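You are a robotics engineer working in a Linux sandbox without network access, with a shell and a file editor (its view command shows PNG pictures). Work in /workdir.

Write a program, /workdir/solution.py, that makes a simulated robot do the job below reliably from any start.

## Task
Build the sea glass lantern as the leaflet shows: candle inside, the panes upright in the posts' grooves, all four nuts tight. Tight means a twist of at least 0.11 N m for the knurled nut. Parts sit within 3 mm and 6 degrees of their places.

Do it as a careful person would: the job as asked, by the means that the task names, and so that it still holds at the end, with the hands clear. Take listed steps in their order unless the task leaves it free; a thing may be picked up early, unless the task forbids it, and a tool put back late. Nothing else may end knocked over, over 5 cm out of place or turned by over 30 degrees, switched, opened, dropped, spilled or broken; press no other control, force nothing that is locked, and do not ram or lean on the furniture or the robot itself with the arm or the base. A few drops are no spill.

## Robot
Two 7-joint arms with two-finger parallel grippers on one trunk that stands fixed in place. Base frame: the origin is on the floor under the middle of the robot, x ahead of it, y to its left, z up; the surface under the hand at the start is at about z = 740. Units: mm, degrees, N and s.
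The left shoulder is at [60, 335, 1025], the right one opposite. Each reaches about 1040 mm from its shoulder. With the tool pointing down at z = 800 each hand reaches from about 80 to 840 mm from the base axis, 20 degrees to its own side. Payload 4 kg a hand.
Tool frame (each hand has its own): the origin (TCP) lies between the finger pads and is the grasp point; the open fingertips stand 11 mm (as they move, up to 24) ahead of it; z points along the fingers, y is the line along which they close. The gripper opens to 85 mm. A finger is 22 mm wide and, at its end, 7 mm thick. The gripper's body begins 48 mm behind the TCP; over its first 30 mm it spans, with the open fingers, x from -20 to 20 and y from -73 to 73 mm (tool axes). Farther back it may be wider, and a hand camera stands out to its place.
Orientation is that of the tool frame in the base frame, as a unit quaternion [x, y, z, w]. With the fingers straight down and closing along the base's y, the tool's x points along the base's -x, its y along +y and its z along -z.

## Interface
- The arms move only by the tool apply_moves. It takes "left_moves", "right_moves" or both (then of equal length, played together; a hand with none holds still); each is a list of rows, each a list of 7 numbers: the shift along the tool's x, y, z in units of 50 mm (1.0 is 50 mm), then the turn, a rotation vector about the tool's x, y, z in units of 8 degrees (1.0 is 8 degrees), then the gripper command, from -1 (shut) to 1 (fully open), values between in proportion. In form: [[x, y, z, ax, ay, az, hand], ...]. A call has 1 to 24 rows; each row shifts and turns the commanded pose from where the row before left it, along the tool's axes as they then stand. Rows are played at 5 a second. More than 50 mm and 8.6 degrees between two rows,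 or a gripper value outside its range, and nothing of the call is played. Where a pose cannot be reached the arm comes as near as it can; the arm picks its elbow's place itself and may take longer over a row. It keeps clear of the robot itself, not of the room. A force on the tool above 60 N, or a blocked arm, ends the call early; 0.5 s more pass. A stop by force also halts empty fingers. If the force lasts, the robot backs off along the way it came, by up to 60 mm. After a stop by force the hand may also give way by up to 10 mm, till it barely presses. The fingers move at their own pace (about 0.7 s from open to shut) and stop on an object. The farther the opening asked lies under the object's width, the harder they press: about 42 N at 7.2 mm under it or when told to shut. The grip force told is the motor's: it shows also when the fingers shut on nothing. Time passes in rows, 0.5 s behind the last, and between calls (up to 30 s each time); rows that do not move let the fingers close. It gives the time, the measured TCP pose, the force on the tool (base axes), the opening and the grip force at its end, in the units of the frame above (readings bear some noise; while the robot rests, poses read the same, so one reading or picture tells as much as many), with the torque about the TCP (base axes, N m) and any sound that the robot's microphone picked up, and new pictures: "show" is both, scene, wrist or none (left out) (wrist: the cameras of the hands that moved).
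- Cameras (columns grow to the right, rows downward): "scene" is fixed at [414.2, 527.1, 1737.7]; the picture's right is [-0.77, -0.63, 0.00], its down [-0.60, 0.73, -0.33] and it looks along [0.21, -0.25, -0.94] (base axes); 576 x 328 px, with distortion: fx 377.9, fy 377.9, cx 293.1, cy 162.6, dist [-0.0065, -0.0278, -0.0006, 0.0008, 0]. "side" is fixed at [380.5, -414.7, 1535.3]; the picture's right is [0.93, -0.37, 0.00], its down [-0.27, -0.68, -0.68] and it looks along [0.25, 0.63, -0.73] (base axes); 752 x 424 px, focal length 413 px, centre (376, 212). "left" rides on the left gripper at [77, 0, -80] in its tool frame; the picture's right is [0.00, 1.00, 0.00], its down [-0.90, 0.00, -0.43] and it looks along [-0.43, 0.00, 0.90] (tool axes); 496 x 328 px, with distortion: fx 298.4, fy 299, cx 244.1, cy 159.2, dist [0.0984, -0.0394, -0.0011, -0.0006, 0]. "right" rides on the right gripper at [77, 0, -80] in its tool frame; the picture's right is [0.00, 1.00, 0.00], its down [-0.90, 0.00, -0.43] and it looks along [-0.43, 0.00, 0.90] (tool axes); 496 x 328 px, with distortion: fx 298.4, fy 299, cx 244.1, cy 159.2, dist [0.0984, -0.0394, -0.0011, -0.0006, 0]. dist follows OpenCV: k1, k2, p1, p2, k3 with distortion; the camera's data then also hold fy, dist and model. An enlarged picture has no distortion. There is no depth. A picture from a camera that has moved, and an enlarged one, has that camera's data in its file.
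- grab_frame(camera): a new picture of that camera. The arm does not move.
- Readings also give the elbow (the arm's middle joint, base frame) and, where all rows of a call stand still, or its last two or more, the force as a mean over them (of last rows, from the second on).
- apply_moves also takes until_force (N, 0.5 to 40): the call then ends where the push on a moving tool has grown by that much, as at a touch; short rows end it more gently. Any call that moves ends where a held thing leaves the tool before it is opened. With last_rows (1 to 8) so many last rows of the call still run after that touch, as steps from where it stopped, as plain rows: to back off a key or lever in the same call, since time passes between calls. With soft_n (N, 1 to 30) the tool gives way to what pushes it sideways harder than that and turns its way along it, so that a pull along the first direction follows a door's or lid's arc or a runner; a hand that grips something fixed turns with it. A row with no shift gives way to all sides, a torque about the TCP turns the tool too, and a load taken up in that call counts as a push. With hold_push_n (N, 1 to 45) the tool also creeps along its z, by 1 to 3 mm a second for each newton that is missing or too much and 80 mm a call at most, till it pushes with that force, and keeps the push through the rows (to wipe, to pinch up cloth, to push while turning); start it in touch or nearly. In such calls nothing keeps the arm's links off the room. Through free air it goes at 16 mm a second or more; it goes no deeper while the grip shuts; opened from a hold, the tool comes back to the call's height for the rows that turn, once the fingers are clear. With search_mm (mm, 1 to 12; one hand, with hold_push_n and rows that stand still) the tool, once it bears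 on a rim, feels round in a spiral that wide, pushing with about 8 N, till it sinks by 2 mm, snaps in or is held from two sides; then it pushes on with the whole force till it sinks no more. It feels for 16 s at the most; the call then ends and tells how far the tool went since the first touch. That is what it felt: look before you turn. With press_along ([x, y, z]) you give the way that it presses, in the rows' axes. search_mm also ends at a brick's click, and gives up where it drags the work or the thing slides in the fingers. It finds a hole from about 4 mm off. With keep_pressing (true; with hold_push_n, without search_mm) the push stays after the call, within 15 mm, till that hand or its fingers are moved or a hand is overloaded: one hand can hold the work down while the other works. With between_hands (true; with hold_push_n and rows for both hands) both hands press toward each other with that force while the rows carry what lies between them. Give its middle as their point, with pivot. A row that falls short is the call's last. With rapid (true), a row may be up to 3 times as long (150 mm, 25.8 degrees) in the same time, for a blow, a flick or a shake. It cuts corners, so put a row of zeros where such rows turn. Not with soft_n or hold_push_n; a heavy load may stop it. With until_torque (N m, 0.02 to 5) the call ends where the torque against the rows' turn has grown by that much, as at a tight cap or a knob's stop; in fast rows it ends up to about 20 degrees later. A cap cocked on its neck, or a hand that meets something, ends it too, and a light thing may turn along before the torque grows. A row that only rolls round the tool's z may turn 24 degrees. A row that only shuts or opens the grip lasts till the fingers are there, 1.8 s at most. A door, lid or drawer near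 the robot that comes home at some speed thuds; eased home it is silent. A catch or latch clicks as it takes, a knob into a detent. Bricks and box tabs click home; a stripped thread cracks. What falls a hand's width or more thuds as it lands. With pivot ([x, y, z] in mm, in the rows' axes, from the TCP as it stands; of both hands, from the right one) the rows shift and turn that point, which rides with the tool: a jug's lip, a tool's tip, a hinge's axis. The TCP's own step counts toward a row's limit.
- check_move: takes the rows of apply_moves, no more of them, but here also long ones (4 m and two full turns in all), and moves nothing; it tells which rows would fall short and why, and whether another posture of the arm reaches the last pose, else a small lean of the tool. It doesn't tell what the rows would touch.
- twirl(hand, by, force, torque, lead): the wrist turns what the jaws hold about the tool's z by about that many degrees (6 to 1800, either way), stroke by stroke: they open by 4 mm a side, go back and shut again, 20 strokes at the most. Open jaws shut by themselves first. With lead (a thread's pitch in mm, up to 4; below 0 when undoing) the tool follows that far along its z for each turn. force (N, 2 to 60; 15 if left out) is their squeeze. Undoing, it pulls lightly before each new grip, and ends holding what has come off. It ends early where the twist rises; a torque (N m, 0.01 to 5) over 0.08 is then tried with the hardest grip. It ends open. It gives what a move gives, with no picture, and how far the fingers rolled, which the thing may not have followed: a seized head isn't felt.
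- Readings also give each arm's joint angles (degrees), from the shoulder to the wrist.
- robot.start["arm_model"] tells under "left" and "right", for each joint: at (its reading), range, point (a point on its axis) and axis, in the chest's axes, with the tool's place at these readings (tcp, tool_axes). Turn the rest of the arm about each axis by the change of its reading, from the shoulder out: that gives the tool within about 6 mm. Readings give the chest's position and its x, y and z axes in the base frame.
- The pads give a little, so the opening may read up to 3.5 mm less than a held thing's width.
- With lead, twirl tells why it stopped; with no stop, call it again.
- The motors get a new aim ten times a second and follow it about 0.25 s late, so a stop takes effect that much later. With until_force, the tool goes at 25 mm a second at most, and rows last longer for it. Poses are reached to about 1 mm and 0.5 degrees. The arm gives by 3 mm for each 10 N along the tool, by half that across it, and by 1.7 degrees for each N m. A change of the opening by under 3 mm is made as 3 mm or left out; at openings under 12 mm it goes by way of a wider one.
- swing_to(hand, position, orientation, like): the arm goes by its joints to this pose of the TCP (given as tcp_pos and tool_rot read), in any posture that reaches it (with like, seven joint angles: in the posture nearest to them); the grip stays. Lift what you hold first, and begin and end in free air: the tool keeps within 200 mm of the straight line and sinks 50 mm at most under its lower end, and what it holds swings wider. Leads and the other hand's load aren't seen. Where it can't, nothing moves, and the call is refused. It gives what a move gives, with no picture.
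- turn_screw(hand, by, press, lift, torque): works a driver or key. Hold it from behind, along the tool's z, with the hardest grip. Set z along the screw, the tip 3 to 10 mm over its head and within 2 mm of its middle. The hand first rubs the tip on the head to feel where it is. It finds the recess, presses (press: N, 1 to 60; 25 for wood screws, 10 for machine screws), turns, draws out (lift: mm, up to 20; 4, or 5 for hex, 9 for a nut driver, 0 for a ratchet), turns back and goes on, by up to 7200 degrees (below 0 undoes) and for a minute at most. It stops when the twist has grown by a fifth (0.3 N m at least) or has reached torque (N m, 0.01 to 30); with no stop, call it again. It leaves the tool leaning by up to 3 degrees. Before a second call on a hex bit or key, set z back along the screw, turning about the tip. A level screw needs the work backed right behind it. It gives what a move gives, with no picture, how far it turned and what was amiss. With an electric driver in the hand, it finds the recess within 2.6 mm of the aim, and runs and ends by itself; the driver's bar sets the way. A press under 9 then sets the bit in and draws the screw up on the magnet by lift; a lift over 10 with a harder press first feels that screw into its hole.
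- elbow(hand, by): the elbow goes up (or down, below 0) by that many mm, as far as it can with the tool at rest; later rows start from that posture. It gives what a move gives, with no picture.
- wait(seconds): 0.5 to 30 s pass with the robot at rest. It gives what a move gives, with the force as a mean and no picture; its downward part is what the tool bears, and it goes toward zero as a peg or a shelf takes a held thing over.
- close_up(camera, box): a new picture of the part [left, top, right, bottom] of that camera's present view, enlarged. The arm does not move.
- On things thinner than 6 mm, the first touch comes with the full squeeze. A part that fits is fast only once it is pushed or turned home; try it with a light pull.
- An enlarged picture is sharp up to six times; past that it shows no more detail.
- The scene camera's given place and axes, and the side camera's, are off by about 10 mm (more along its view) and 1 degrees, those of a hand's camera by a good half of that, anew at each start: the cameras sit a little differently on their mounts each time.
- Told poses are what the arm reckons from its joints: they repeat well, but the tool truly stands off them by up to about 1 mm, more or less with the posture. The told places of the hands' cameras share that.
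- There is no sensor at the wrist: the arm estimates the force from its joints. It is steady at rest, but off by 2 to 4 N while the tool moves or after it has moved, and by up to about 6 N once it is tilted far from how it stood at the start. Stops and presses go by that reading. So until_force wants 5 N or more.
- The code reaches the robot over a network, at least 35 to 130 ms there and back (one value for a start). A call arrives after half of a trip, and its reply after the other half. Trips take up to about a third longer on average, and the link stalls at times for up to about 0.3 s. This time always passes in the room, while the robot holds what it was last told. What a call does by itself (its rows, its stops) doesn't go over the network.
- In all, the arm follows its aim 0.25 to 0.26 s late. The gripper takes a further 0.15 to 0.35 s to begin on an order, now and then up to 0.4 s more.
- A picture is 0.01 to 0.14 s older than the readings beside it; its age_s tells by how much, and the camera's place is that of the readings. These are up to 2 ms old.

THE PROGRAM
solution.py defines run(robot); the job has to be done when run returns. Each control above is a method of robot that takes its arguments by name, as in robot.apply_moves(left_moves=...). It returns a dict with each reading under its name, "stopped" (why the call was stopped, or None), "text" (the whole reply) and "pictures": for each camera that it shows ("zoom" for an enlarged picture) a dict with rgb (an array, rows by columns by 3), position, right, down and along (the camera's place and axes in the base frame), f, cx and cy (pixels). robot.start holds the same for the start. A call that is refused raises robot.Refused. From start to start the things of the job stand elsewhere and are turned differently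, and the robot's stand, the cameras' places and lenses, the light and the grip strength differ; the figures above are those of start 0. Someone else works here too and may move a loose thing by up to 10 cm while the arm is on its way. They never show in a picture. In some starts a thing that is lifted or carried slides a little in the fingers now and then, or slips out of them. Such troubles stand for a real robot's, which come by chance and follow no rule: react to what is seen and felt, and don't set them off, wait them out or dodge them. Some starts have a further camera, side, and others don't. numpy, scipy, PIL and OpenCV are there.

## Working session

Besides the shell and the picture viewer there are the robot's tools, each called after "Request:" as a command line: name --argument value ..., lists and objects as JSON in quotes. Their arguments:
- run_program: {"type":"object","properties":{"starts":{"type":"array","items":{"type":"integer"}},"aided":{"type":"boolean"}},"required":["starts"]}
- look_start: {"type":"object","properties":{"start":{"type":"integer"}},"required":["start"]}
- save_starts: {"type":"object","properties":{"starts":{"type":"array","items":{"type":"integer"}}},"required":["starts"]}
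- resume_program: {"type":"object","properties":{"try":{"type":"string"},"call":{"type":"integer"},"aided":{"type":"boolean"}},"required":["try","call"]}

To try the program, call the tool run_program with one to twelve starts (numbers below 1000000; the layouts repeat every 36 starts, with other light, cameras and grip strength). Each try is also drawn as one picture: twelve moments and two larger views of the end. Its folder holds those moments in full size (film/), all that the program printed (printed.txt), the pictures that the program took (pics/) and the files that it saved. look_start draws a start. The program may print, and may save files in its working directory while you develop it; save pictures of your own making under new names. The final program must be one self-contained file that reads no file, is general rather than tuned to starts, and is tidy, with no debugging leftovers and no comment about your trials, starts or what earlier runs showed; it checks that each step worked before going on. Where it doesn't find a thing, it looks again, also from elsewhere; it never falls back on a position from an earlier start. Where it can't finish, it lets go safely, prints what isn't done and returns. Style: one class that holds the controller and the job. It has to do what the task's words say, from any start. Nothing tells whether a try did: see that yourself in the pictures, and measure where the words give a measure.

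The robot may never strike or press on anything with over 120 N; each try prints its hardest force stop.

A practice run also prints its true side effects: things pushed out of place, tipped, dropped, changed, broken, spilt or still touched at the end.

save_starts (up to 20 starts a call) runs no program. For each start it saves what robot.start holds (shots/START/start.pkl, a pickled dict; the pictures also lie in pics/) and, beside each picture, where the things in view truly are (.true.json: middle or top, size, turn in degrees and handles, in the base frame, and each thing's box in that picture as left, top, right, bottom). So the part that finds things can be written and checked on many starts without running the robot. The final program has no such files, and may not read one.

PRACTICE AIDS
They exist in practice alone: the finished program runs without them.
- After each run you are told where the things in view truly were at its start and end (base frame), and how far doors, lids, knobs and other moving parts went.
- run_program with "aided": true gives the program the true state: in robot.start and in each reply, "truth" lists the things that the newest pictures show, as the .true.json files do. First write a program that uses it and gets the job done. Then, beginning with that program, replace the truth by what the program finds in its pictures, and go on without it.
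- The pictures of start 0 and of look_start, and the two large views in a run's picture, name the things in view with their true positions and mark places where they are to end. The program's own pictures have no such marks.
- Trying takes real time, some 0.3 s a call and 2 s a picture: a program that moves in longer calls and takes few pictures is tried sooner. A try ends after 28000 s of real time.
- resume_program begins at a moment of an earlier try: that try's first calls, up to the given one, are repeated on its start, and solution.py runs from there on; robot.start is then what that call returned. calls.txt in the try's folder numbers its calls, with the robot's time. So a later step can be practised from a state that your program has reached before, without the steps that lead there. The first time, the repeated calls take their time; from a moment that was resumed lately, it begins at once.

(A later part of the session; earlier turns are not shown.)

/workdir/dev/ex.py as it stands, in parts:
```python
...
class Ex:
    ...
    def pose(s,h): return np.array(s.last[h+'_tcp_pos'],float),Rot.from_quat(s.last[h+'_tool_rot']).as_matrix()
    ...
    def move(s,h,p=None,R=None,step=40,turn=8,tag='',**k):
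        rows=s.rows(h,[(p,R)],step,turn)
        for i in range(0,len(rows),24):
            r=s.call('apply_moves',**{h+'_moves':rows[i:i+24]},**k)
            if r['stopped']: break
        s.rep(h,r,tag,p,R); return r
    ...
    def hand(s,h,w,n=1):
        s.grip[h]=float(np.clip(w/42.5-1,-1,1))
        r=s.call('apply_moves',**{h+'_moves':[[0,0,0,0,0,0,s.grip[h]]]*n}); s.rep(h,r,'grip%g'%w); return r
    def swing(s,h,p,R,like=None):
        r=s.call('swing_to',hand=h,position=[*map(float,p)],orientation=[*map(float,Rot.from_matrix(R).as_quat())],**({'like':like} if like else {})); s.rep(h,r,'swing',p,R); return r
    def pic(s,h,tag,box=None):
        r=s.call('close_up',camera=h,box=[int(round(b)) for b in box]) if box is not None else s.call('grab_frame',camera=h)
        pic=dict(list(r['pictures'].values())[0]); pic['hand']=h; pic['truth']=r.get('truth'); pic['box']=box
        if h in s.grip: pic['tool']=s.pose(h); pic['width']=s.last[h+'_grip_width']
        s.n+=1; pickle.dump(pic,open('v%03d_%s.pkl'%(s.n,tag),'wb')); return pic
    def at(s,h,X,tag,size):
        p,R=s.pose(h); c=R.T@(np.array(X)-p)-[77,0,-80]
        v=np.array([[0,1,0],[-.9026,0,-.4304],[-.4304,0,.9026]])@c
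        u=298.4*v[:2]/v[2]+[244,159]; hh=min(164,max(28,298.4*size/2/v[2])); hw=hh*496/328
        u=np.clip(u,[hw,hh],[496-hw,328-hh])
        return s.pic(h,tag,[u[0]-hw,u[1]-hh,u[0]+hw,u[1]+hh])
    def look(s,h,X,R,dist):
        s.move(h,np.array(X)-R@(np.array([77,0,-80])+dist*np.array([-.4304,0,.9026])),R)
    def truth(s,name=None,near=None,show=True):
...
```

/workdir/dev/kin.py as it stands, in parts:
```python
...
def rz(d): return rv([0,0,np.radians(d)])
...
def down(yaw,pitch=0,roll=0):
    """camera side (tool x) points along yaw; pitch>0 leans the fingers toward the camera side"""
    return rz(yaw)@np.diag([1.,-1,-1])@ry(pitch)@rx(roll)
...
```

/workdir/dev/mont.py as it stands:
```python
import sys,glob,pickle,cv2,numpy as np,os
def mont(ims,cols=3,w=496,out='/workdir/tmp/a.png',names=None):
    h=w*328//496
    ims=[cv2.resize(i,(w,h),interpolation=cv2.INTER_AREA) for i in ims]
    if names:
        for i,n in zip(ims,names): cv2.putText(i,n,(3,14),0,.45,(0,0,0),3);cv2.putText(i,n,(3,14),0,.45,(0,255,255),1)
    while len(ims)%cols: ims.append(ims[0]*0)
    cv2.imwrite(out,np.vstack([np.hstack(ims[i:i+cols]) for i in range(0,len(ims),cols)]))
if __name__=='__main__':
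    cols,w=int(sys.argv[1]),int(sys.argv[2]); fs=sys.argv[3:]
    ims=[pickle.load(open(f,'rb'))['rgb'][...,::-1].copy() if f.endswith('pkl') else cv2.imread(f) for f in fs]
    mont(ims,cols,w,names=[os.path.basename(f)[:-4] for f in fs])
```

```bash
cd /workdir; d=$(ls -d runs/* | tail -1); sed -E "s/ q \[[^]]*\]//; s/  +/ /g; s/'//g; s/\.0\b//g" $d/printed.txt | awk '/TRUE/{printf "%s",$0;next}{printf "\n%s",$0}' | cut -c1-230
```

```text
215.6 rt1 grip32 l [632.5 59.7 895.4] F [-0.3, 0.5, 0] T [-0.07, -0.2, 0.21] w 32.5 0.1 heard: thud
218.1 rt5 roll-150 l [631.9 59.6 895.1] F [-0.3, 0.2, -0.4] T [0.01, -0.24, -0.01] w 32.5 0 
219.3 rt6 grip19 l [632. 60. 895.2] F [-0.2, 0.5, -1] T [0.08, -0.19, 0.11] w 19.3 0.1 
225.2 rt12 roll300 l [632.2 59.8 894. ] F [-0.6, -0.6, 0] T [0.09, -0.25, 0.11] w 19.3 0.1  TRUE [( nut, [595, 63, 758], 91, 180), (base, [594, 304, 822], -178, 0), (roof, [695, -35, 793], -92, 0)]
226.5 rt14 grip31 l [632.3 59.9 893.7] F [-0.7, 0, 0.3] T [0.04, -0.24, 0.16] w 31.1 0 
231.7 rt19 roll-300 l [632.3 59.8 893.8] F [-0.7, 0.4, -1.6] T [0.04, -0.29, 0.11] w 31.1 0 
232.9 rt20 grip19 l [632.3 59.8 893.6] F [-1, 0.8, -1.3] T [-0.02, -0.36, 0.16] w 19.3 0 
238.1 rt25 roll300 l [632.4 60.6 892.5] F [-0.9, 0, -1.3] T [0.04, -0.22, 0.11] w 19.3 0.1  TRUE [( nut, [595, 63, 758], 91, 180), (base, [594, 304, 822], -178, 0), (roof, [695, -35, 793], -92, 0)]
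239.5 rt27 grip31 l [632.2 60.5 892.1] F [-0.9, -0.4, -1.2] T [0.09, -0.25, 0.13] w 31.1 0.1 
244.6 rt32 roll-300 l [632. 59.9 892.6] F [0.6, 1.1, -0.3] T [-0.23, 0.01, 0.14] w 31.1 0 
246 rt33 grip19 l [632.3 60. 892.4] F [-0.4, 1.1, -0.1] T [-0.17, -0.2, 0.09] w 19.3 0 
251.2 rt38 roll300 l [632.5 60.2 891.2] F [-0.8, -0.8, -1.4] T [0.16, -0.27, 0.18] w 19.3 0.2  TRUE [( nut, [595, 63, 758], 91, 180), (base, [594, 304, 822], -178, 0), (roof, [695, -35, 793], -92, 0)]
252.5 rt39 grip31 l [632.1 60.2 890.8] F [-0.9, 0.3, -0.8] T [0.02, -0.29, 0.1] w 31.1 0 
257.7 rt44 roll-300 l [632.5 59.7 891.4] F [1, 0.7, -0.8] T [0.01, -0.05, 0.08] w 31.1 0 
258.9 rt45 grip19 l [632.6 59.9 891.3] F [0.7, 0.8, -0.9] T [0.02, -0.07, 0.12] w 19.3 0 
264 rt50 roll300 l [632.1 60.6 890.8] F [-0.9, 0.9, -0.1] T [-0.01, -0.25, 0.25] w 19.3 0  TRUE [( nut, [595, 63, 758], 91, 180), (base, [594, 304, 822], -178, 0), (roof, [695, -35, 793], -92, 0)]
265.4 rt51 grip31 l [632.1 60.5 890.2] F [-0.6, 1.3, -0.4] T [-0.07, -0.25, 0.19] w 31.1 0 
270.4 rt56 roll-300 l [631.9 59.7 890. ] F [-0.2, -0.1, -1.3] T [0, -0.14, 0.08] w 31.1 0 
271.6 rt57 grip19 l [632.5 60.3 889.8] F [0.1, -0.5, -0.6] T [-0.01, 0.04, 0.1] w 19.3 0.1 
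276.8 rt63 roll300 l [632.2 60.1 888.6] F [-0.5, -0.2, 0.3] T [0.03, -0.22, -0.01] w 19.3 0  TRUE [( nut, [595, 63, 758], 91, 180), (base, [594, 304, 822], -178, 0), (roof, [695, -35, 793], -92, 0)]
278.1 rt65 grip31 l [632.6 60.2 888.9] F [-2.2, 0.9, -1.3] T [-0.07, -0.33, 0.04] w 31.1 0.1 
283.2 rt70 roll-300 l [632.1 59.8 889.2] F [0.1, 0.1, -0.4] T [0.15, -0.15, 0.12] w 31.1 0.1 
284.6 rt71 grip19 l [632.1 60.4 888.9] F [-0.3, -0.2, -0.1] T [0.12, -0.19, 0.14] w 19.3 0 
289.8 rt76 roll300 l [632.9 60.6 887.8] F [-2.1, 0.6, -1.2] T [-0.01, -0.46, 0.11] w 19.3 0  TRUE [( nut, [595, 63, 758], 91, 180), (base, [594, 304, 822], -178, 0), (roof, [695, -35, 793], -92, 0)]
291.1 rt78 grip31 l [632.7 60.3 887.5] F [-2.6, 0.1, -1.4] T [0, -0.5, 0.06] w 31.1 0.1 
296.2 rt83 roll-300 l [632. 60.2 887.6] F [-0.1, 0.9, -0.4] T [-0.02, -0.12, 0.07] w 31.1 0 
297.4 rt84 grip19 l [631.8 60.2 887.2] F [0.2, 0.1, -0.5] T [0.09, -0.15, 0.11] w 19.3 0.1 
302.4 rt89 roll300 l [632.1 60.4 885.5] F [-1.3, -0.6, -0.5] T [0.15, -0.31, 0.09] w 19.3 0.1  TRUE [( nut, [595, 63, 758], 91, 180), (base, [594, 304, 822], -178, 0), (roof, [695, -35, 793], -92, 0)]
303.8 rt91 grip31 l [632.3 60.5 886.2] F [-1, 0.6, -0.3] T [-0.03, -0.35, 0.15] w 31.1 0 
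306.8 rt94 roll-180 l [632.2 59.9 886.4] F [-0.3, 0.8, -1.2] T [-0.2, -0.2, 0.09] w 31.1 0.1 
308.3 rt96 grip0 l [632.3 59.8 886.2] F [-0.5, 0.7, -1.2] T [-0.14, -0.16, 0.04] w 0 31.1 
309.3 rt97 roll4 l [632.7 60.1 886. ] F [-0.7, 1.5, -0.5] T [-0.26, -0.3, 0.15] w 0 31.1  TRUE [( nut, [595, 63, 758], 91, 180), (base, [594, 304, 822], -178, 0), (roof, [695, -35, 793], -92, 0)]
310.4 rt99 roll4 l [632.6 60.1 886.1] F [-1.2, 0.2, -0.4] T [0.04, -0.33, 0.14] w 0 31.1  TRUE [( nut, [595, 63, 758], 91, 180), (base, [594, 304, 822], -178, 0), (roof, [695, -35, 793], -92, 0)]
311.6 rt100 roll4 l [632.6 59.8 886. ] F [-1, -0.5, -0.9] T [0.09, -0.32, 0.12] w 0 31.1  TRUE [( nut, [595, 63, 758], 91, 180), (base, [594, 304, 822], -178, 0), (roof, [695, -35, 793], -92, 0)]
312.7 rt101 roll4 l [632. 60. 886.3] F [0.6, 0, -0.4] T [0.04, -0.17, 0.15] w 0 30.9  TRUE [( nut, [595, 63, 758], 91, 180), (base, [594, 304, 822], -178, 0), (roof, [695, -35, 793], -92, 0)]
313.8 rt103 roll4 l [632.3 60.6 886.2] F [-1.1, 0.4, -1.1] T [-0.05, -0.29, 0.09] w 0 30.8  TRUE [( nut, [595, 63, 758], 91, 180), (base, [594, 304, 822], -178, 0), (roof, [695, -35, 793], -92, 0)]
315 rt105 roll4 l [631.9 60.7 885.7] F [-0.9, 0.5, 0.2] T [-0.18, -0.23, 0.15] w 0 30.8  TRUE [( nut, [595, 63, 758], 91, 180), (base, [594, 304, 822], -178, 0), (roof, [695, -35, 793], -92, 0)]
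316.1 rt106 roll4 l [632.4 60.7 886.1] F [-0.5, -0.1, -1.3] T [0, -0.21, 0.05] w 0 31.3  TRUE [( nut, [595, 63, 758], 91, 180), (base, [594, 304, 822], -178, 0), (roof, [695, -35, 793], -92, 0)]
317.2 rt108 roll4 l [632.3 60.5 886.7] F [-0.7, -0.1, 0.5] T [-0.08, -0.12, 0.06] w 0 31.5  TRUE [( nut, [595, 63, 758], 91, 180), (base, [594, 304, 822], -178, 0), (roof, [695, -35, 793], -92, 0)]
318.4 rt109 roll4 l [632.2 60.6 886. ] F [-0.4, 0.1, -0.9] T [-0.04, -0.26, -0.06] w 0 30.7  TRUE [( nut, [595, 63, 758], 91, 180), (base, [594, 304, 822], -178, 0), (roof, [695, -35, 793], -92, 0)]
319.5 rt111 roll4 l [632. 60.3 885.9] F [-1, 0.4, -1.1] T [0.05, -0.38, 0.17] w 0 31.3  TRUE [( nut, [595, 63, 758], 91, 180), (base, [594, 304, 822], -178, 0), (roof, [695, -35, 793], -92, 0)]
320.6 rt113 roll4 l [632.3 60.6 886.2] F [-1.5, 0.1, 0.1] T [0.04, -0.37, 0.09] w 0 31  TRUE [( nut, [595, 63, 758], 91, 180), (base, [594, 304, 822], -178, 0), (roof, [695, -35, 793], -92, 0)]
321.7 rt115 roll4 l [632.4 60.5 886.4] F [-0.6, -0.4, -0.7] T [0.09, -0.19, 0.22] w 0 30.7  TRUE [( nut, [595, 63, 758], 91, 180), (base, [594, 304, 822], -178, 0), (roof, [695, -35, 793], -92, 0)]
322.9 rt116 roll4 l [632.2 60.4 886.1] F [-0.8, -0.3, -1.2] T [0.07, -0.32, 0.11] w 0 31.5  TRUE [( nut, [595, 63, 758], 91, 180), (base, [594, 304, 822], -178, 0), (roof, [695, -35, 793], -92, 0)]
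324 rt118 roll4 l [632.2 60.1 886. ] F [-0.2, 0.5, -0.8] T [-0.06, -0.26, 0.2] w 0 30.5  TRUE [( nut, [595, 63, 758], 91, 180), (base, [594, 304, 822], -178, 0), (roof, [695, -35, 793], -92, 0)]
325.1 rt120 roll4 l [632.2 60.1 886.1] F [-0.5, 0.3, -1.1] T [0.08, -0.22, 0.14] w 0 30.9  TRUE [( nut, [595, 63, 758], 91, 180), (base, [594, 304, 822], -178, 0), (roof, [695, -35, 793], -92, 0)]
326.2 rt121 roll4 l [632.1 60.1 885.6] F [-0.7, 0.8, -0.9] T [0.07, -0.18, 0.17] w 0 30.6  TRUE [( nut, [595, 63, 758], 91, 180), (base, [594, 304, 822], -178, 0), (roof, [695, -35, 793], -92, 0)]
327.4 rt123 roll4 l [632.3 60.3 885.9] F [-0.3, 1.3, -0.2] T [-0.22, -0.16, 0.12] w 0 30.8  TRUE [( nut, [595, 63, 758], 91, 180), (base, [594, 304, 822], -178, 0), (roof, [695, -35, 793], -92, 0)]
328.5 rt125 roll4 l [632.4 60.3 886. ] F [-0.9, 0.5, 0.2] T [-0.07, -0.36, 0.13] w 0 30.8  TRUE [( nut, [595, 63, 758], 91, 180), (base, [594, 304, 822], -178, 0), (roof, [695, -35, 793], -92, 0)]
329.6 rt126 roll4 l [632.2 60. 885.9] F [0.2, 0, 0.5] T [-0.11, -0.09, 0.09] w 0 30.7  TRUE [( nut, [595, 63, 758], 91, 180), (base, [594, 304, 822], -178, 0), (roof, [695, -35, 793], -92, 0)]
330.8 rt128 roll4 l [632.1 59.8 885.7] F [-0.3, -0.1, -0.4] T [0.08, -0.23, 0.13] w 0 30.6  TRUE [( nut, [595, 63, 758], 91, 180), (base, [594, 304, 822], -178, 0), (roof, [695, -35, 793], -92, 0)]
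331.9 rt129 roll4 l [632.2 60.7 885.7] F [-0.5, 0.2, -0.3] T [-0.04, -0.31, 0.11] w 0 30.3  TRUE [( nut, [595, 63, 758], 91, 180), (base, [594, 304, 822], -178, 0), (roof, [695, -35, 793], -92, 0)]
333 rt131 roll4 l [632.5 60. 885.9] F [-0.6, -0.5, -0.5] T [0.1, -0.14, 0.18] w 0 31.2  TRUE [( nut, [595, 63, 758], 91, 180), (base, [594, 304, 822], -178, 0), (roof, [695, -35, 793], -92, 0)]
334.2 rt133 roll4 l [632. 60.4 886.5] F [0, 0, -0.7] T [0.01, -0.13, 0.17] w 0 30.8  TRUE [( nut, [595, 63, 758], 91, 180), (base, [594, 304, 822], -178, 0), (roof, [695, -35, 793], -92, 0)]
335.7 rt135 roll4 l [632.8 60.6 885.9] F [-0.1, -0.6, -1.4] T [0.04, -0.27, 0.13] w 0 31.2  TRUE [( nut, [595, 63, 758], 91, 180), (base, [594, 304, 822], -178, 0), (roof, [695, -35, 793], -92, 0)]
336.8 rt136 roll4 l [632.5 60.7 886.5] F [-0.4, -0.4, -1.5] T [0.11, -0.24, 0.13] w 0 31  TRUE [( nut, [595, 63, 758], 91, 180), (base, [594, 304, 822], -178, 0), (roof, [695, -35, 793], -92, 0)]
337.9 rt138 roll4 l [632.1 60.3 886.5] F [-1.3, -0.1, -1.2] T [0.05, -0.3, 0.19] w 0 31.6  TRUE [( nut, [595, 63, 758], 91, 180), (base, [594, 304, 822], -178, 0), (roof, [695, -35, 793], -92, 0)]
339.1 rt140 roll4 l [632.1 60.3 885.6] F [-1.2, -0.5, -1] T [0.12, -0.34, 0.17] w 0 30.8  TRUE [( nut, [595, 63, 758], 91, 180), (base, [594, 304, 822], -178, 0), (roof, [695, -35, 793], -92, 0)]
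340.2 rt141 roll4 l [632.4 60.3 886. ] F [-0.9, 0.7, -0.1] T [-0.01, -0.31, -0.01] w 0 30.9  TRUE [( nut, [595, 63, 758], 91, 180), (base, [594, 304, 822], -178, 0), (roof, [695, -35, 793], -92, 0)]
341.3 rt142 roll4 l [632.1 60.1 886.1] F [-0.4, 0, -0.7] T [-0.1, -0.17, 0.17] w 0 30.8  TRUE [( nut, [595, 63, 758], 91, 180), (base, [594, 304, 822], -178, 0), (roof, [695, -35, 793], -92, 0)]
342.5 rt144 roll4 l [632.1 59.9 886.1] F [0.2, -0.5, -0.1] T [0.15, -0.08, 0.11] w 0 30.8  TRUE [( nut, [595, 63, 758], 91, 180), (base, [594, 304, 822], -178, 0), (roof, [695, -35, 793], -92, 0)]
343.8 rt146 grip31 l [632.1 59.6 886.3] F [0.2, -0.5, -0.2] T [0.12, -0.08, 0.11] w 30.8 0  TRUE [( nut, [595, 63, 758], 91, 180), (base, [594, 304, 822], -178, 0), (roof, [695, -35, 793], -92, 0)]
346.8 rt149 twirl0.15 l [632.1 59.6 886.2] F [0.2, -0.5, -0.1] T [0.13, -0.09, 0.11] w 0 33.6 fingers rolled: 0 | strokes: 0 | stopped: the jaws are shut, and hold nothing TRUE [( nut, [595, 63, 758], 91, 180), (base, [594, 304, 8
349 rt152 twirl0.25 l [632.1 59.6 886.2] F [0.2, -0.6, -0.2] T [0.15, -0.09, 0.12] w 0 33.8 fingers rolled: 0 | strokes: 0 | stopped: the jaws are shut, and hold nothing TRUE [( nut, [595, 63, 758], 91, 180), (base, [594, 304, 822
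351.2 rt155 twirl0.35 l [632.1 59.6 886.2] F [0.2, -0.5, -0.1] T [0.13, -0.1, 0.1] w 0 34.2 fingers rolled: 0 | strokes: 0 | stopped: the jaws are shut, and hold nothing TRUE [( nut, [595, 63, 758], 91, 180), (base, [594, 304, 822
353.4 rt158 twirl0.5 l [632.1 59.6 886.3] F [0.3, -0.5, -0.1] T [0.13, -0.09, 0.11] w 0 34 fingers rolled: 0 | strokes: 0 | stopped: the jaws are shut, and hold nothing TRUE [( nut, [595, 63, 758], 91, 180), (base, [594, 304, 822]
355.7 rt160 twirl0.8 l [632.1 59.6 886.2] F [0.3, -0.5, -0.3] T [0.15, -0.08, 0.13] w 0 33.5 fingers rolled: 0 | strokes: 0 | stopped: the jaws are shut, and hold nothing TRUE [( nut, [595, 63, 758], 91, 180), (base, [594, 304, 82
```

```bash
cd /workdir; cat > solution.py <<'EOF'
import sys; sys.path.insert(0,'/workdir/dev')
from ex import *
import io,contextlib
def run(robot):
  with contextlib.redirect_stdout(open('log.txt','w')):
    e=Ex(robot); h='left'
    e.move('right',[350,-420,1050])
    e.swing('left',[470,330,1020],down(0,10),[0,15,0,100,0,55,0])
    T=e.truth(show=False)
    for w in (85,45,14):
        e.hand(h,w); p,R=e.pose(h); tip=np.sqrt(57.5**2-(w/2-5.5)**2)-33
        for y in ([-w/2-3,w/2+3] if w>20 else [0]): e.at(h,p+R@[6,y,tip-14],'fing',36)
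    e.hand(h,85)
    for x,y in [(460,480),(680,480),(680,200),(660,-80),(460,-80),(460,200)]:
        e.look(h,[x,y,740],down(0,25.5 if x>500 else 15),390); pic=e.pic(h,'survey',[0,0,496,328]); T+=pic['truth']
    T=list({(t['name'],tuple(t['centre'])):t for t in T}.values()); pickle.dump(T,open('truth.pk','wb'))
    g=lambda n:sorted([t for t in T if n in t['name']],key=lambda t:t['centre'])
    top=lambda t,z=None:np.array([*t['centre'][:2],z or t['foot_top_z'][1]])
    az=lambda P:np.degrees(np.arctan2(P[1]-335,P[0]-60))
    P=top(g('post')[0])
    for yaw,pitch,d,u,v in [(0,25,200,0,0),(0,0,320,0,0),(-60,10,220,.5,-.3),(-120,0,200,0,0),(-120,0,300,-.4,-.3),(-50,10,210,-.5,-.3),(0,5,210,0,.35),(60,10,220,.5,-.3),(120,0,200,0,0),(120,0,300,.4,-.3),(50,10,220,-.5,-.3)]:
        R=down(yaw,pitch); e.look(h,P-d*R@(u*np.array([0,1,0])+v*np.array([-.9,0,-.43])),R,d); e.at(h,P,'cal',50)
    for t in g('pane')[1::2]:
        P=top(t); R=down(az(P),25); e.look(h,P,R,200); e.at(h,P-[0,0,30],'pane',140)
    t=g('base')[0]; P=top(t,776); R=down(az(P),25); e.look(h,P,R,310); e.at(h,P,'base',300); e.at(h,P,'ring',70)
    for i,j in [(1,1),(1,-1),(-1,1),(-1,-1)]: e.at(h,top(t)+rz(t['yaw'])@[52*i,52*j,0],'tip',30)
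    P=top(g('candle')[0],797); e.look(h,P,down(az(P),25),260); e.at(h,P,'candle',90)
    P=top(g('roof')[0],772); e.look(h,P,down(az(P),28),280); e.at(h,P,'roof',220)
    for t in sorted(g('nut'),key=lambda t:t['centre'][1]):
        P=top(t); e.look(h,P,down(az(P),25 if P[0]>500 else 15),300); e.at(h,P,'nut',55)
EOF
```

```text
(no output)
```

Request:
run_program --starts '[62,71,56,45,43,58,53,59]' --aided true

```text
start 62: the program ran to its end; ended at 77 s after 70 calls; force stops 0; side effects: none; picture: runs/009_start62/film.png
truly, at the start (base frame, mm): lantern base middle [653.0, 169.0, 822.0], turned 102.0 degrees; flameless candle middle [641.0, 24.0, 781.0], turned 109.0 degrees; grooved post middle [591.0, 359.0, 802.0], turned -90.0 degrees; grooved post middle [661.0, 359.0, 802.0], turned -90.0 degrees; grooved post middle [731.0, 359.0, 802.0], turned -90.0 degrees; grooved post middle [801.0, 359.0, 802.0], turned -90.0 degrees; blue glass pane middle [731.0, 494.0, 799.0], turned -90.0 degrees; green glass pane middle [661.0, 494.0, 799.0], turned -90.0 degrees; green glass pane middle [801.0, 494.0, 799.0], turned -90.0 degrees; blue glass pane middle [591.0, 494.0, 799.0], turned -90.0 degrees; lantern roof middle [766.0, -61.0, 793.0], turned -90.0 degrees; knurled nut middle [446.0, 166.0, 746.0], turned -172.0 degrees; knurled nut middle [541.0, 325.0, 758.0], turned 98.0 degrees; knurled nut middle [536.0, -185.0, 749.0], turned 9.0 degrees; knurled nut middle [565.0, -79.0, 758.0], turned 39.0 degrees
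truly, at the end (base frame, mm): lantern base middle [653.0, 169.0, 822.0], turned 102.0 degrees; flameless candle middle [641.0, 24.0, 781.0], turned 109.0 degrees; grooved post middle [591.0, 359.0, 802.0], turned -90.0 degrees; grooved post middle [661.0, 359.0, 802.0], turned -90.0 degrees; grooved post middle [731.0, 359.0, 802.0], turned -90.0 degrees; grooved post middle [801.0, 359.0, 802.0], turned -90.0 degrees; blue glass pane middle [731.0, 494.0, 799.0], turned -90.0 degrees; green glass pane middle [661.0, 494.0, 799.0], turned -90.0 degrees; green glass pane middle [801.0, 494.0, 799.0], turned -90.0 degrees; blue glass pane middle [591.0, 494.0, 799.0], turned -90.0 degrees; lantern roof middle [766.0, -61.0, 793.0], turned -90.0 degrees; knurled nut middle [446.0, 166.0, 746.0], turned -172.0 degrees; knurled nut middle [541.0, 325.0, 758.0], turned 98.0 degrees; knurled nut middle [536.0, -185.0, 749.0], turned 9.0 degrees; knurled nut middle [565.0, -79.0, 758.0], turned 39.0 degrees; lantern work board middle [696.0, 194.0, 757.0], turned -90.0 degrees

start 71: the program ran to its end; ended at 71 s after 70 calls; force stops 0; side effects: none; picture: runs/009_start71/film.png
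truly, at the start (base frame, mm): lantern base middle [647.0, 243.0, 822.0], turned -90.0 degrees; flameless candle middle [786.0, 265.0, 781.0], turned 139.0 degrees; grooved post middle [591.0, 359.0, 802.0], turned -90.0 degrees; grooved post middle [661.0, 359.0, 802.0], turned -90.0 degrees; grooved post middle [731.0, 359.0, 802.0], turned -90.0 degrees; grooved post middle [801.0, 359.0, 802.0], turned -90.0 degrees; blue glass pane middle [731.0, 494.0, 799.0], turned -90.0 degrees; green glass pane middle [661.0, 494.0, 799.0], turned -90.0 degrees; green glass pane middle [801.0, 494.0, 799.0], turned -90.0 degrees; blue glass pane middle [591.0, 494.0, 799.0], turned -90.0 degrees; lantern roof middle [766.0, -61.0, 793.0], turned -90.0 degrees; knurled nut middle [646.0, -240.0, 746.0], turned -1.0 degrees; knurled nut middle [513.0, 19.0, 751.0], turned -86.0 degrees; knurled nut middle [560.0, -25.0, 758.0], turned -178.0 degrees; knurled nut middle [571.0, -121.0, 758.0], turned 45.0 degrees
truly, at the end (base frame, mm): lantern base middle [647.0, 243.0, 822.0], turned -90.0 degrees; flameless candle middle [786.0, 265.0, 781.0], turned 139.0 degrees; grooved post middle [591.0, 359.0, 802.0], turned -90.0 degrees; grooved post middle [661.0, 359.0, 802.0], turned -90.0 degrees; grooved post middle [731.0, 359.0, 802.0], turned -90.0 degrees; grooved post middle [801.0, 359.0, 802.0], turned -90.0 degrees; blue glass pane middle [731.0, 494.0, 799.0], turned -90.0 degrees; green glass pane middle [661.0, 494.0, 799.0], turned -90.0 degrees; green glass pane middle [801.0, 494.0, 799.0], turned -90.0 degrees; blue glass pane middle [591.0, 494.0, 799.0], turned -90.0 degrees; lantern roof middle [766.0, -61.0, 793.0], turned -90.0 degrees; knurled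 nut middle [646.0, -240.0, 746.0], turned -1.0 degrees; knurled nut middle [513.0, 19.0, 751.0], turned -86.0 degrees; knurled nut middle [560.0, -25.0, 758.0], turned -178.0 degrees; knurled nut middle [571.0, -121.0, 758.0], turned 45.0 degrees; lantern work board middle [696.0, 194.0, 757.0], turned -90.0 degrees

start 56: the program ran to its end; ended at 78 s after 70 calls; force stops 0; side effects: none; picture: runs/009_start56/film.png
truly, at the start (base frame, mm): lantern base middle [656.0, 262.0, 822.0], turned -147.0 degrees; flameless candle middle [598.0, 428.0, 781.0], turned 172.0 degrees; grooved post middle [541.0, 459.0, 802.0], turned -90.0 degrees; grooved post middle [611.0, 459.0, 802.0], turned -90.0 degrees; grooved post middle [681.0, 459.0, 802.0], turned -90.0 degrees; grooved post middle [751.0, 459.0, 802.0], turned -90.0 degrees; blue glass pane middle [681.0, 594.0, 799.0], turned -90.0 degrees; green glass pane middle [611.0, 594.0, 799.0], turned -90.0 degrees; green glass pane middle [751.0, 594.0, 799.0], turned -90.0 degrees; blue glass pane middle [541.0, 594.0, 799.0], turned -90.0 degrees; lantern roof middle [716.0, 39.0, 793.0], turned -90.0 degrees; knurled nut middle [498.0, 280.0, 758.0], turned 173.0 degrees; knurled nut middle [502.0, 227.0, 758.0], turned -61.0 degrees; knurled nut middle [483.0, 128.0, 758.0], turned 163.0 degrees; knurled nut middle [520.0, 46.0, 758.0], turned -78.0 degrees; lantern work board middle [646.0, 294.0, 757.0], turned -90.0 degrees
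truly, at the end (base frame, mm): lantern base middle [656.0, 262.0, 822.0], turned -147.0 degrees; flameless candle middle [598.0, 428.0, 781.0], turned 172.0 degrees; grooved post middle [541.0, 459.0, 802.0], turned -90.0 degrees; grooved post middle [611.0, 459.0, 802.0], turned -90.0 degrees; grooved post middle [681.0, 459.0, 802.0], turned -90.0 degrees; grooved post middle [751.0, 459.0, 802.0], turned -90.0 degrees; blue glass pane middle [681.0, 594.0, 799.0], turned -90.0 degrees; green glass pane middle [611.0, 594.0, 799.0], turned -90.0 degrees; green glass pane middle [751.0, 594.0, 799.0], turned -90.0 degrees; blue glass pane middle [541.0, 594.0, 799.0], turned -90.0 degrees; lantern roof middle [716.0, 39.0, 793.0], turned -90.0 degrees; knurled nut middle [498.0, 280.0, 758.0], turned 173.0 degrees; knurled nut middle [502.0, 227.0, 758.0], turned -61.0 degrees; knurled nut middle [483.0, 128.0, 758.0], turned 163.0 degrees; knurled nut middle [520.0, 46.0, 758.0], turned -78.0 degrees; lantern work board middle [646.0, 294.0, 757.0], turned -90.0 degrees

start 45: the program ran to its end; ended at 84 s after 70 calls; force stops 0; side effects: none; picture: runs/009_start45/film.png
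truly, at the start (base frame, mm): lantern base middle [749.0, 256.0, 822.0], turned 172.0 degrees; flameless candle middle [800.0, 119.0, 781.0], turned 56.0 degrees; grooved post middle [591.0, 359.0, 802.0], turned -90.0 degrees; grooved post middle [661.0, 359.0, 802.0], turned -90.0 degrees; grooved post middle [731.0, 359.0, 802.0], turned -90.0 degrees; grooved post middle [801.0, 359.0, 802.0], turned -90.0 degrees; blue glass pane middle [731.0, 494.0, 799.0], turned -90.0 degrees; green glass pane middle [661.0, 494.0, 799.0], turned -90.0 degrees; green glass pane middle [801.0, 494.0, 799.0], turned -90.0 degrees; blue glass pane middle [591.0, 494.0, 799.0], turned -90.0 degrees; lantern roof middle [766.0, -61.0, 793.0], turned -90.0 degrees; knurled nut middle [561.0, 184.0, 758.0], turned -105.0 degrees; knurled nut middle [551.0, -139.0, 758.0], turned 156.0 degrees; knurled nut middle [486.0, 257.0, 746.0], turned 18.0 degrees; knurled nut middle [491.0, 156.0, 746.0], turned 123.0 degrees
truly, at the end (base frame, mm): lantern base middle [749.0, 256.0, 822.0], turned 172.0 degrees; flameless candle middle [800.0, 119.0, 781.0], turned 56.0 degrees; grooved post middle [591.0, 359.0, 802.0], turned -90.0 degrees; grooved post middle [661.0, 359.0, 802.0], turned -90.0 degrees; grooved post middle [731.0, 359.0, 802.0], turned -90.0 degrees; grooved post middle [801.0, 359.0, 802.0], turned -90.0 degrees; blue glass pane middle [731.0, 494.0, 799.0], turned -90.0 degrees; green glass pane middle [661.0, 494.0, 799.0], turned -90.0 degrees; green glass pane middle [801.0, 494.0, 799.0], turned -90.0 degrees; blue glass pane middle [591.0, 494.0, 799.0], turned -90.0 degrees; lantern roof middle [766.0, -61.0, 793.0], turned -90.0 degrees; knurled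 nut middle [561.0, 184.0, 758.0], turned -105.0 degrees; knurled nut middle [551.0, -139.0, 758.0], turned 156.0 degrees; knurled nut middle [486.0, 257.0, 746.0], turned 18.0 degrees; knurled nut middle [491.0, 156.0, 746.0], turned 123.0 degrees; lantern work board middle [696.0, 194.0, 757.0], turned -90.0 degrees

start 43: the program ran to its end; ended at 78 s after 70 calls; force stops 0; side effects: none; picture: runs/009_start43/film.png
truly, at the start (base frame, mm): lantern base middle [734.0, 349.0, 822.0], turned -72.0 degrees; flameless candle middle [662.0, 185.0, 781.0], turned -125.0 degrees; grooved post middle [591.0, 459.0, 802.0], turned -90.0 degrees; grooved post middle [661.0, 459.0, 802.0], turned -90.0 degrees; grooved post middle [731.0, 459.0, 802.0], turned -90.0 degrees; grooved post middle [801.0, 459.0, 802.0], turned -90.0 degrees; blue glass pane middle [731.0, 594.0, 799.0], turned -90.0 degrees; green glass pane middle [661.0, 594.0, 799.0], turned -90.0 degrees; green glass pane middle [801.0, 594.0, 799.0], turned -90.0 degrees; blue glass pane middle [591.0, 594.0, 799.0], turned -90.0 degrees; lantern roof middle [766.0, 39.0, 793.0], turned -90.0 degrees; knurled nut middle [533.0, 403.0, 758.0], turned -169.0 degrees; knurled nut middle [655.0, -98.0, 746.0], turned -101.0 degrees; knurled nut middle [528.0, -28.0, 758.0], turned 3.0 degrees; knurled nut middle [628.0, -15.0, 758.0], turned -134.0 degrees
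truly, at the end (base frame, mm): lantern base middle [734.0, 349.0, 822.0], turned -72.0 degrees; flameless candle middle [662.0, 185.0, 781.0], turned -125.0 degrees; grooved post middle [591.0, 459.0, 802.0], turned -90.0 degrees; grooved post middle [661.0, 459.0, 802.0], turned -90.0 degrees; grooved post middle [731.0, 459.0, 802.0], turned -90.0 degrees; grooved post middle [801.0, 459.0, 802.0], turned -90.0 degrees; blue glass pane middle [731.0, 594.0, 799.0], turned -90.0 degrees; green glass pane middle [661.0, 594.0, 799.0], turned -90.0 degrees; green glass pane middle [801.0, 594.0, 799.0], turned -90.0 degrees; blue glass pane middle [591.0, 594.0, 799.0], turned -90.0 degrees; lantern roof middle [766.0, 39.0, 793.0], turned -90.0 degrees; knurled nut middle [533.0, 403.0, 758.0], turned -169.0 degrees; knurled nut middle [655.0, -98.0, 746.0], turned -101.0 degrees; knurled nut middle [528.0, -28.0, 758.0], turned 3.0 degrees; knurled nut middle [628.0, -15.0, 758.0], turned -134.0 degrees; lantern work board middle [696.0, 294.0, 757.0], turned -90.0 degrees

start 58: the program ran to its end; ended at 75 s after 70 calls; force stops 0; side effects: none; picture: runs/009_start58/film.png
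truly, at the start (base frame, mm): lantern base middle [592.0, 249.0, 822.0], turned -170.0 degrees; flameless candle middle [645.0, 118.0, 781.0], turned 102.0 degrees; grooved post middle [541.0, 409.0, 802.0], turned -90.0 degrees; grooved post middle [611.0, 409.0, 802.0], turned -90.0 degrees; grooved post middle [681.0, 409.0, 802.0], turned -90.0 degrees; grooved post middle [751.0, 409.0, 802.0], turned -90.0 degrees; blue glass pane middle [681.0, 544.0, 799.0], turned -90.0 degrees; green glass pane middle [611.0, 544.0, 799.0], turned -90.0 degrees; green glass pane middle [751.0, 544.0, 799.0], turned -90.0 degrees; blue glass pane middle [541.0, 544.0, 799.0], turned -90.0 degrees; lantern roof middle [716.0, -11.0, 793.0], turned -90.0 degrees; knurled nut middle [447.0, 220.0, 746.0], turned -10.0 degrees; knurled nut middle [591.0, -155.0, 746.0], turned 15.0 degrees; knurled nut middle [496.0, -147.0, 746.0], turned 6.0 degrees; knurled nut middle [400.0, 77.0, 746.0], turned 38.0 degrees
truly, at the end (base frame, mm): lantern base middle [592.0, 249.0, 822.0], turned -170.0 degrees; flameless candle middle [645.0, 118.0, 781.0], turned 102.0 degrees; grooved post middle [541.0, 409.0, 802.0], turned -90.0 degrees; grooved post middle [611.0, 409.0, 802.0], turned -90.0 degrees; grooved post middle [681.0, 409.0, 802.0], turned -90.0 degrees; grooved post middle [751.0, 409.0, 802.0], turned -90.0 degrees; blue glass pane middle [681.0, 544.0, 799.0], turned -90.0 degrees; green glass pane middle [611.0, 544.0, 799.0], turned -90.0 degrees; green glass pane middle [751.0, 544.0, 799.0], turned -90.0 degrees; blue glass pane middle [541.0, 544.0, 799.0], turned -90.0 degrees; lantern roof middle [716.0, -11.0, 793.0], turned -90.0 degrees; knurled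 nut middle [447.0, 220.0, 746.0], turned -10.0 degrees; knurled nut middle [591.0, -155.0, 746.0], turned 15.0 degrees; knurled nut middle [496.0, -147.0, 746.0], turned 6.0 degrees; knurled nut middle [400.0, 77.0, 746.0], turned 38.0 degrees; lantern work board middle [646.0, 244.0, 757.0], turned -90.0 degrees

start 53: the program ran to its end; ended at 73 s after 70 calls; force stops 0; side effects: none; picture: runs/009_start53/film.png
truly, at the start (base frame, mm): lantern base middle [692.0, 250.0, 822.0], turned -84.0 degrees; flameless candle middle [672.0, 113.0, 781.0], turned -43.0 degrees; grooved post middle [541.0, 409.0, 802.0], turned -90.0 degrees; grooved post middle [611.0, 409.0, 802.0], turned -90.0 degrees; grooved post middle [681.0, 409.0, 802.0], turned -90.0 degrees; grooved post middle [751.0, 409.0, 802.0], turned -90.0 degrees; blue glass pane middle [681.0, 544.0, 799.0], turned -90.0 degrees; green glass pane middle [611.0, 544.0, 799.0], turned -90.0 degrees; green glass pane middle [751.0, 544.0, 799.0], turned -90.0 degrees; blue glass pane middle [541.0, 544.0, 799.0], turned -90.0 degrees; lantern roof middle [716.0, -11.0, 793.0], turned -90.0 degrees; knurled nut middle [559.0, 384.0, 758.0], turned -86.0 degrees; knurled nut middle [531.0, 19.0, 758.0], turned -160.0 degrees; knurled nut middle [522.0, -38.0, 758.0], turned -85.0 degrees; knurled nut middle [425.0, 81.0, 746.0], turned -127.0 degrees; lantern work board middle [646.0, 244.0, 757.0], turned -90.0 degrees
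truly, at the end (base frame, mm): lantern base middle [692.0, 250.0, 822.0], turned -84.0 degrees; flameless candle middle [672.0, 113.0, 781.0], turned -43.0 degrees; grooved post middle [541.0, 409.0, 802.0], turned -90.0 degrees; grooved post middle [611.0, 409.0, 802.0], turned -90.0 degrees; grooved post middle [681.0, 409.0, 802.0], turned -90.0 degrees; grooved post middle [751.0, 409.0, 802.0], turned -90.0 degrees; blue glass pane middle [681.0, 544.0, 799.0], turned -90.0 degrees; green glass pane middle [611.0, 544.0, 799.0], turned -90.0 degrees; green glass pane middle [751.0, 544.0, 799.0], turned -90.0 degrees; blue glass pane middle [541.0, 544.0, 799.0], turned -90.0 degrees; lantern roof middle [716.0, -11.0, 793.0], turned -90.0 degrees; knurled nut middle [559.0, 384.0, 758.0], turned -86.0 degrees; knurled nut middle [531.0, 19.0, 758.0], turned -160.0 degrees; knurled nut middle [522.0, -38.0, 758.0], turned -85.0 degrees; knurled nut middle [425.0, 81.0, 746.0], turned -127.0 degrees; lantern work board middle [646.0, 244.0, 757.0], turned -90.0 degrees

start 59: the program ran to its end; ended at 80 s after 70 calls; force stops 0; side effects: none; picture: runs/009_start59/film.png
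truly, at the start (base frame, mm): lantern base middle [645.0, 194.0, 822.0], turned -90.0 degrees; flameless candle middle [646.0, 84.0, 781.0], turned -50.0 degrees; grooved post middle [541.0, 359.0, 802.0], turned -90.0 degrees; grooved post middle [611.0, 359.0, 802.0], turned -90.0 degrees; grooved post middle [681.0, 359.0, 802.0], turned -90.0 degrees; grooved post middle [751.0, 359.0, 802.0], turned -90.0 degrees; blue glass pane middle [681.0, 494.0, 799.0], turned -90.0 degrees; green glass pane middle [611.0, 494.0, 799.0], turned -90.0 degrees; green glass pane middle [751.0, 494.0, 799.0], turned -90.0 degrees; blue glass pane middle [541.0, 494.0, 799.0], turned -90.0 degrees; lantern roof middle [716.0, -61.0, 793.0], turned -90.0 degrees; knurled nut middle [505.0, 199.0, 758.0], turned -13.0 degrees; knurled nut middle [479.0, 103.0, 758.0], turned -63.0 degrees; knurled nut middle [529.0, 90.0, 758.0], turned -41.0 degrees; knurled nut middle [399.0, 57.0, 746.0], turned 161.0 degrees; lantern work board middle [646.0, 194.0, 757.0], turned -90.0 degrees
truly, at the end (base frame, mm): lantern base middle [645.0, 194.0, 822.0], turned -90.0 degrees; flameless candle middle [646.0, 84.0, 781.0], turned -50.0 degrees; grooved post middle [541.0, 359.0, 802.0], turned -90.0 degrees; grooved post middle [611.0, 359.0, 802.0], turned -90.0 degrees; grooved post middle [681.0, 359.0, 802.0], turned -90.0 degrees; grooved post middle [751.0, 359.0, 802.0], turned -90.0 degrees; blue glass pane middle [681.0, 494.0, 799.0], turned -90.0 degrees; green glass pane middle [611.0, 494.0, 799.0], turned -90.0 degrees; green glass pane middle [751.0, 494.0, 799.0], turned -90.0 degrees; blue glass pane middle [541.0, 494.0, 799.0], turned -90.0 degrees; lantern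 roof middle [716.0, -61.0, 793.0], turned -90.0 degrees; knurled nut middle [505.0, 199.0, 758.0], turned -13.0 degrees; knurled nut middle [479.0, 103.0, 758.0], turned -63.0 degrees; knurled nut middle [529.0, 90.0, 758.0], turned -41.0 degrees; knurled nut middle [399.0, 57.0, 746.0], turned 161.0 degrees; lantern work board middle [646.0, 194.0, 757.0], turned -90.0 degrees
```

```bash
cd /workdir; for d in runs/009*; do echo $d $(tail -1 $d/log.txt | cut -c1-20) $(grep -c reach $d/log.txt) $(stat -c %y $d/solution.py $d/log.txt | cut -c12-19); done; ls runs
```

```text
runs/009_start43 78.1 rt73 l [496.4 0 04:35:08 04:36:23
runs/009_start45 83.8 rt81 l [487. 0 04:34:44 04:36:07
runs/009_start53 73.3 rt73 l [523.8 0 04:35:08 04:36:22
runs/009_start56 77.7 rt72 l [499. 0 04:35:10 04:36:24
runs/009_start58 74.5 rt73 l [446.7 0 04:34:44 04:36:00
runs/009_start59 80.3 rt79 l [472.7 0 04:34:45 04:36:06
runs/009_start62 77.1 rt69 l [508.8 0 04:35:09 04:36:20
runs/009_start71 71.2 rt73 l [484.8 0 04:34:44 04:35:59
002_start1
004_start7
005_start0
006_start0
007_start0
008_start0
009_start43
009_start45
009_start53
009_start56
009_start58
009_start59
009_start62
009_start71
```

```bash
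cd /workdir; python3 dev/mont.py 5 330 runs/009_start{43,45,56,71}/v00[1-5]*; cp tmp/a.png tmp/b.png;  python3 dev/mont.py 3 496 runs/009_start71/v00[6-9]* runs/009_start71/v01[01]* runs/009_start56/v00[78]* runs/009_start62/v010*
```

```text
(no output)
```

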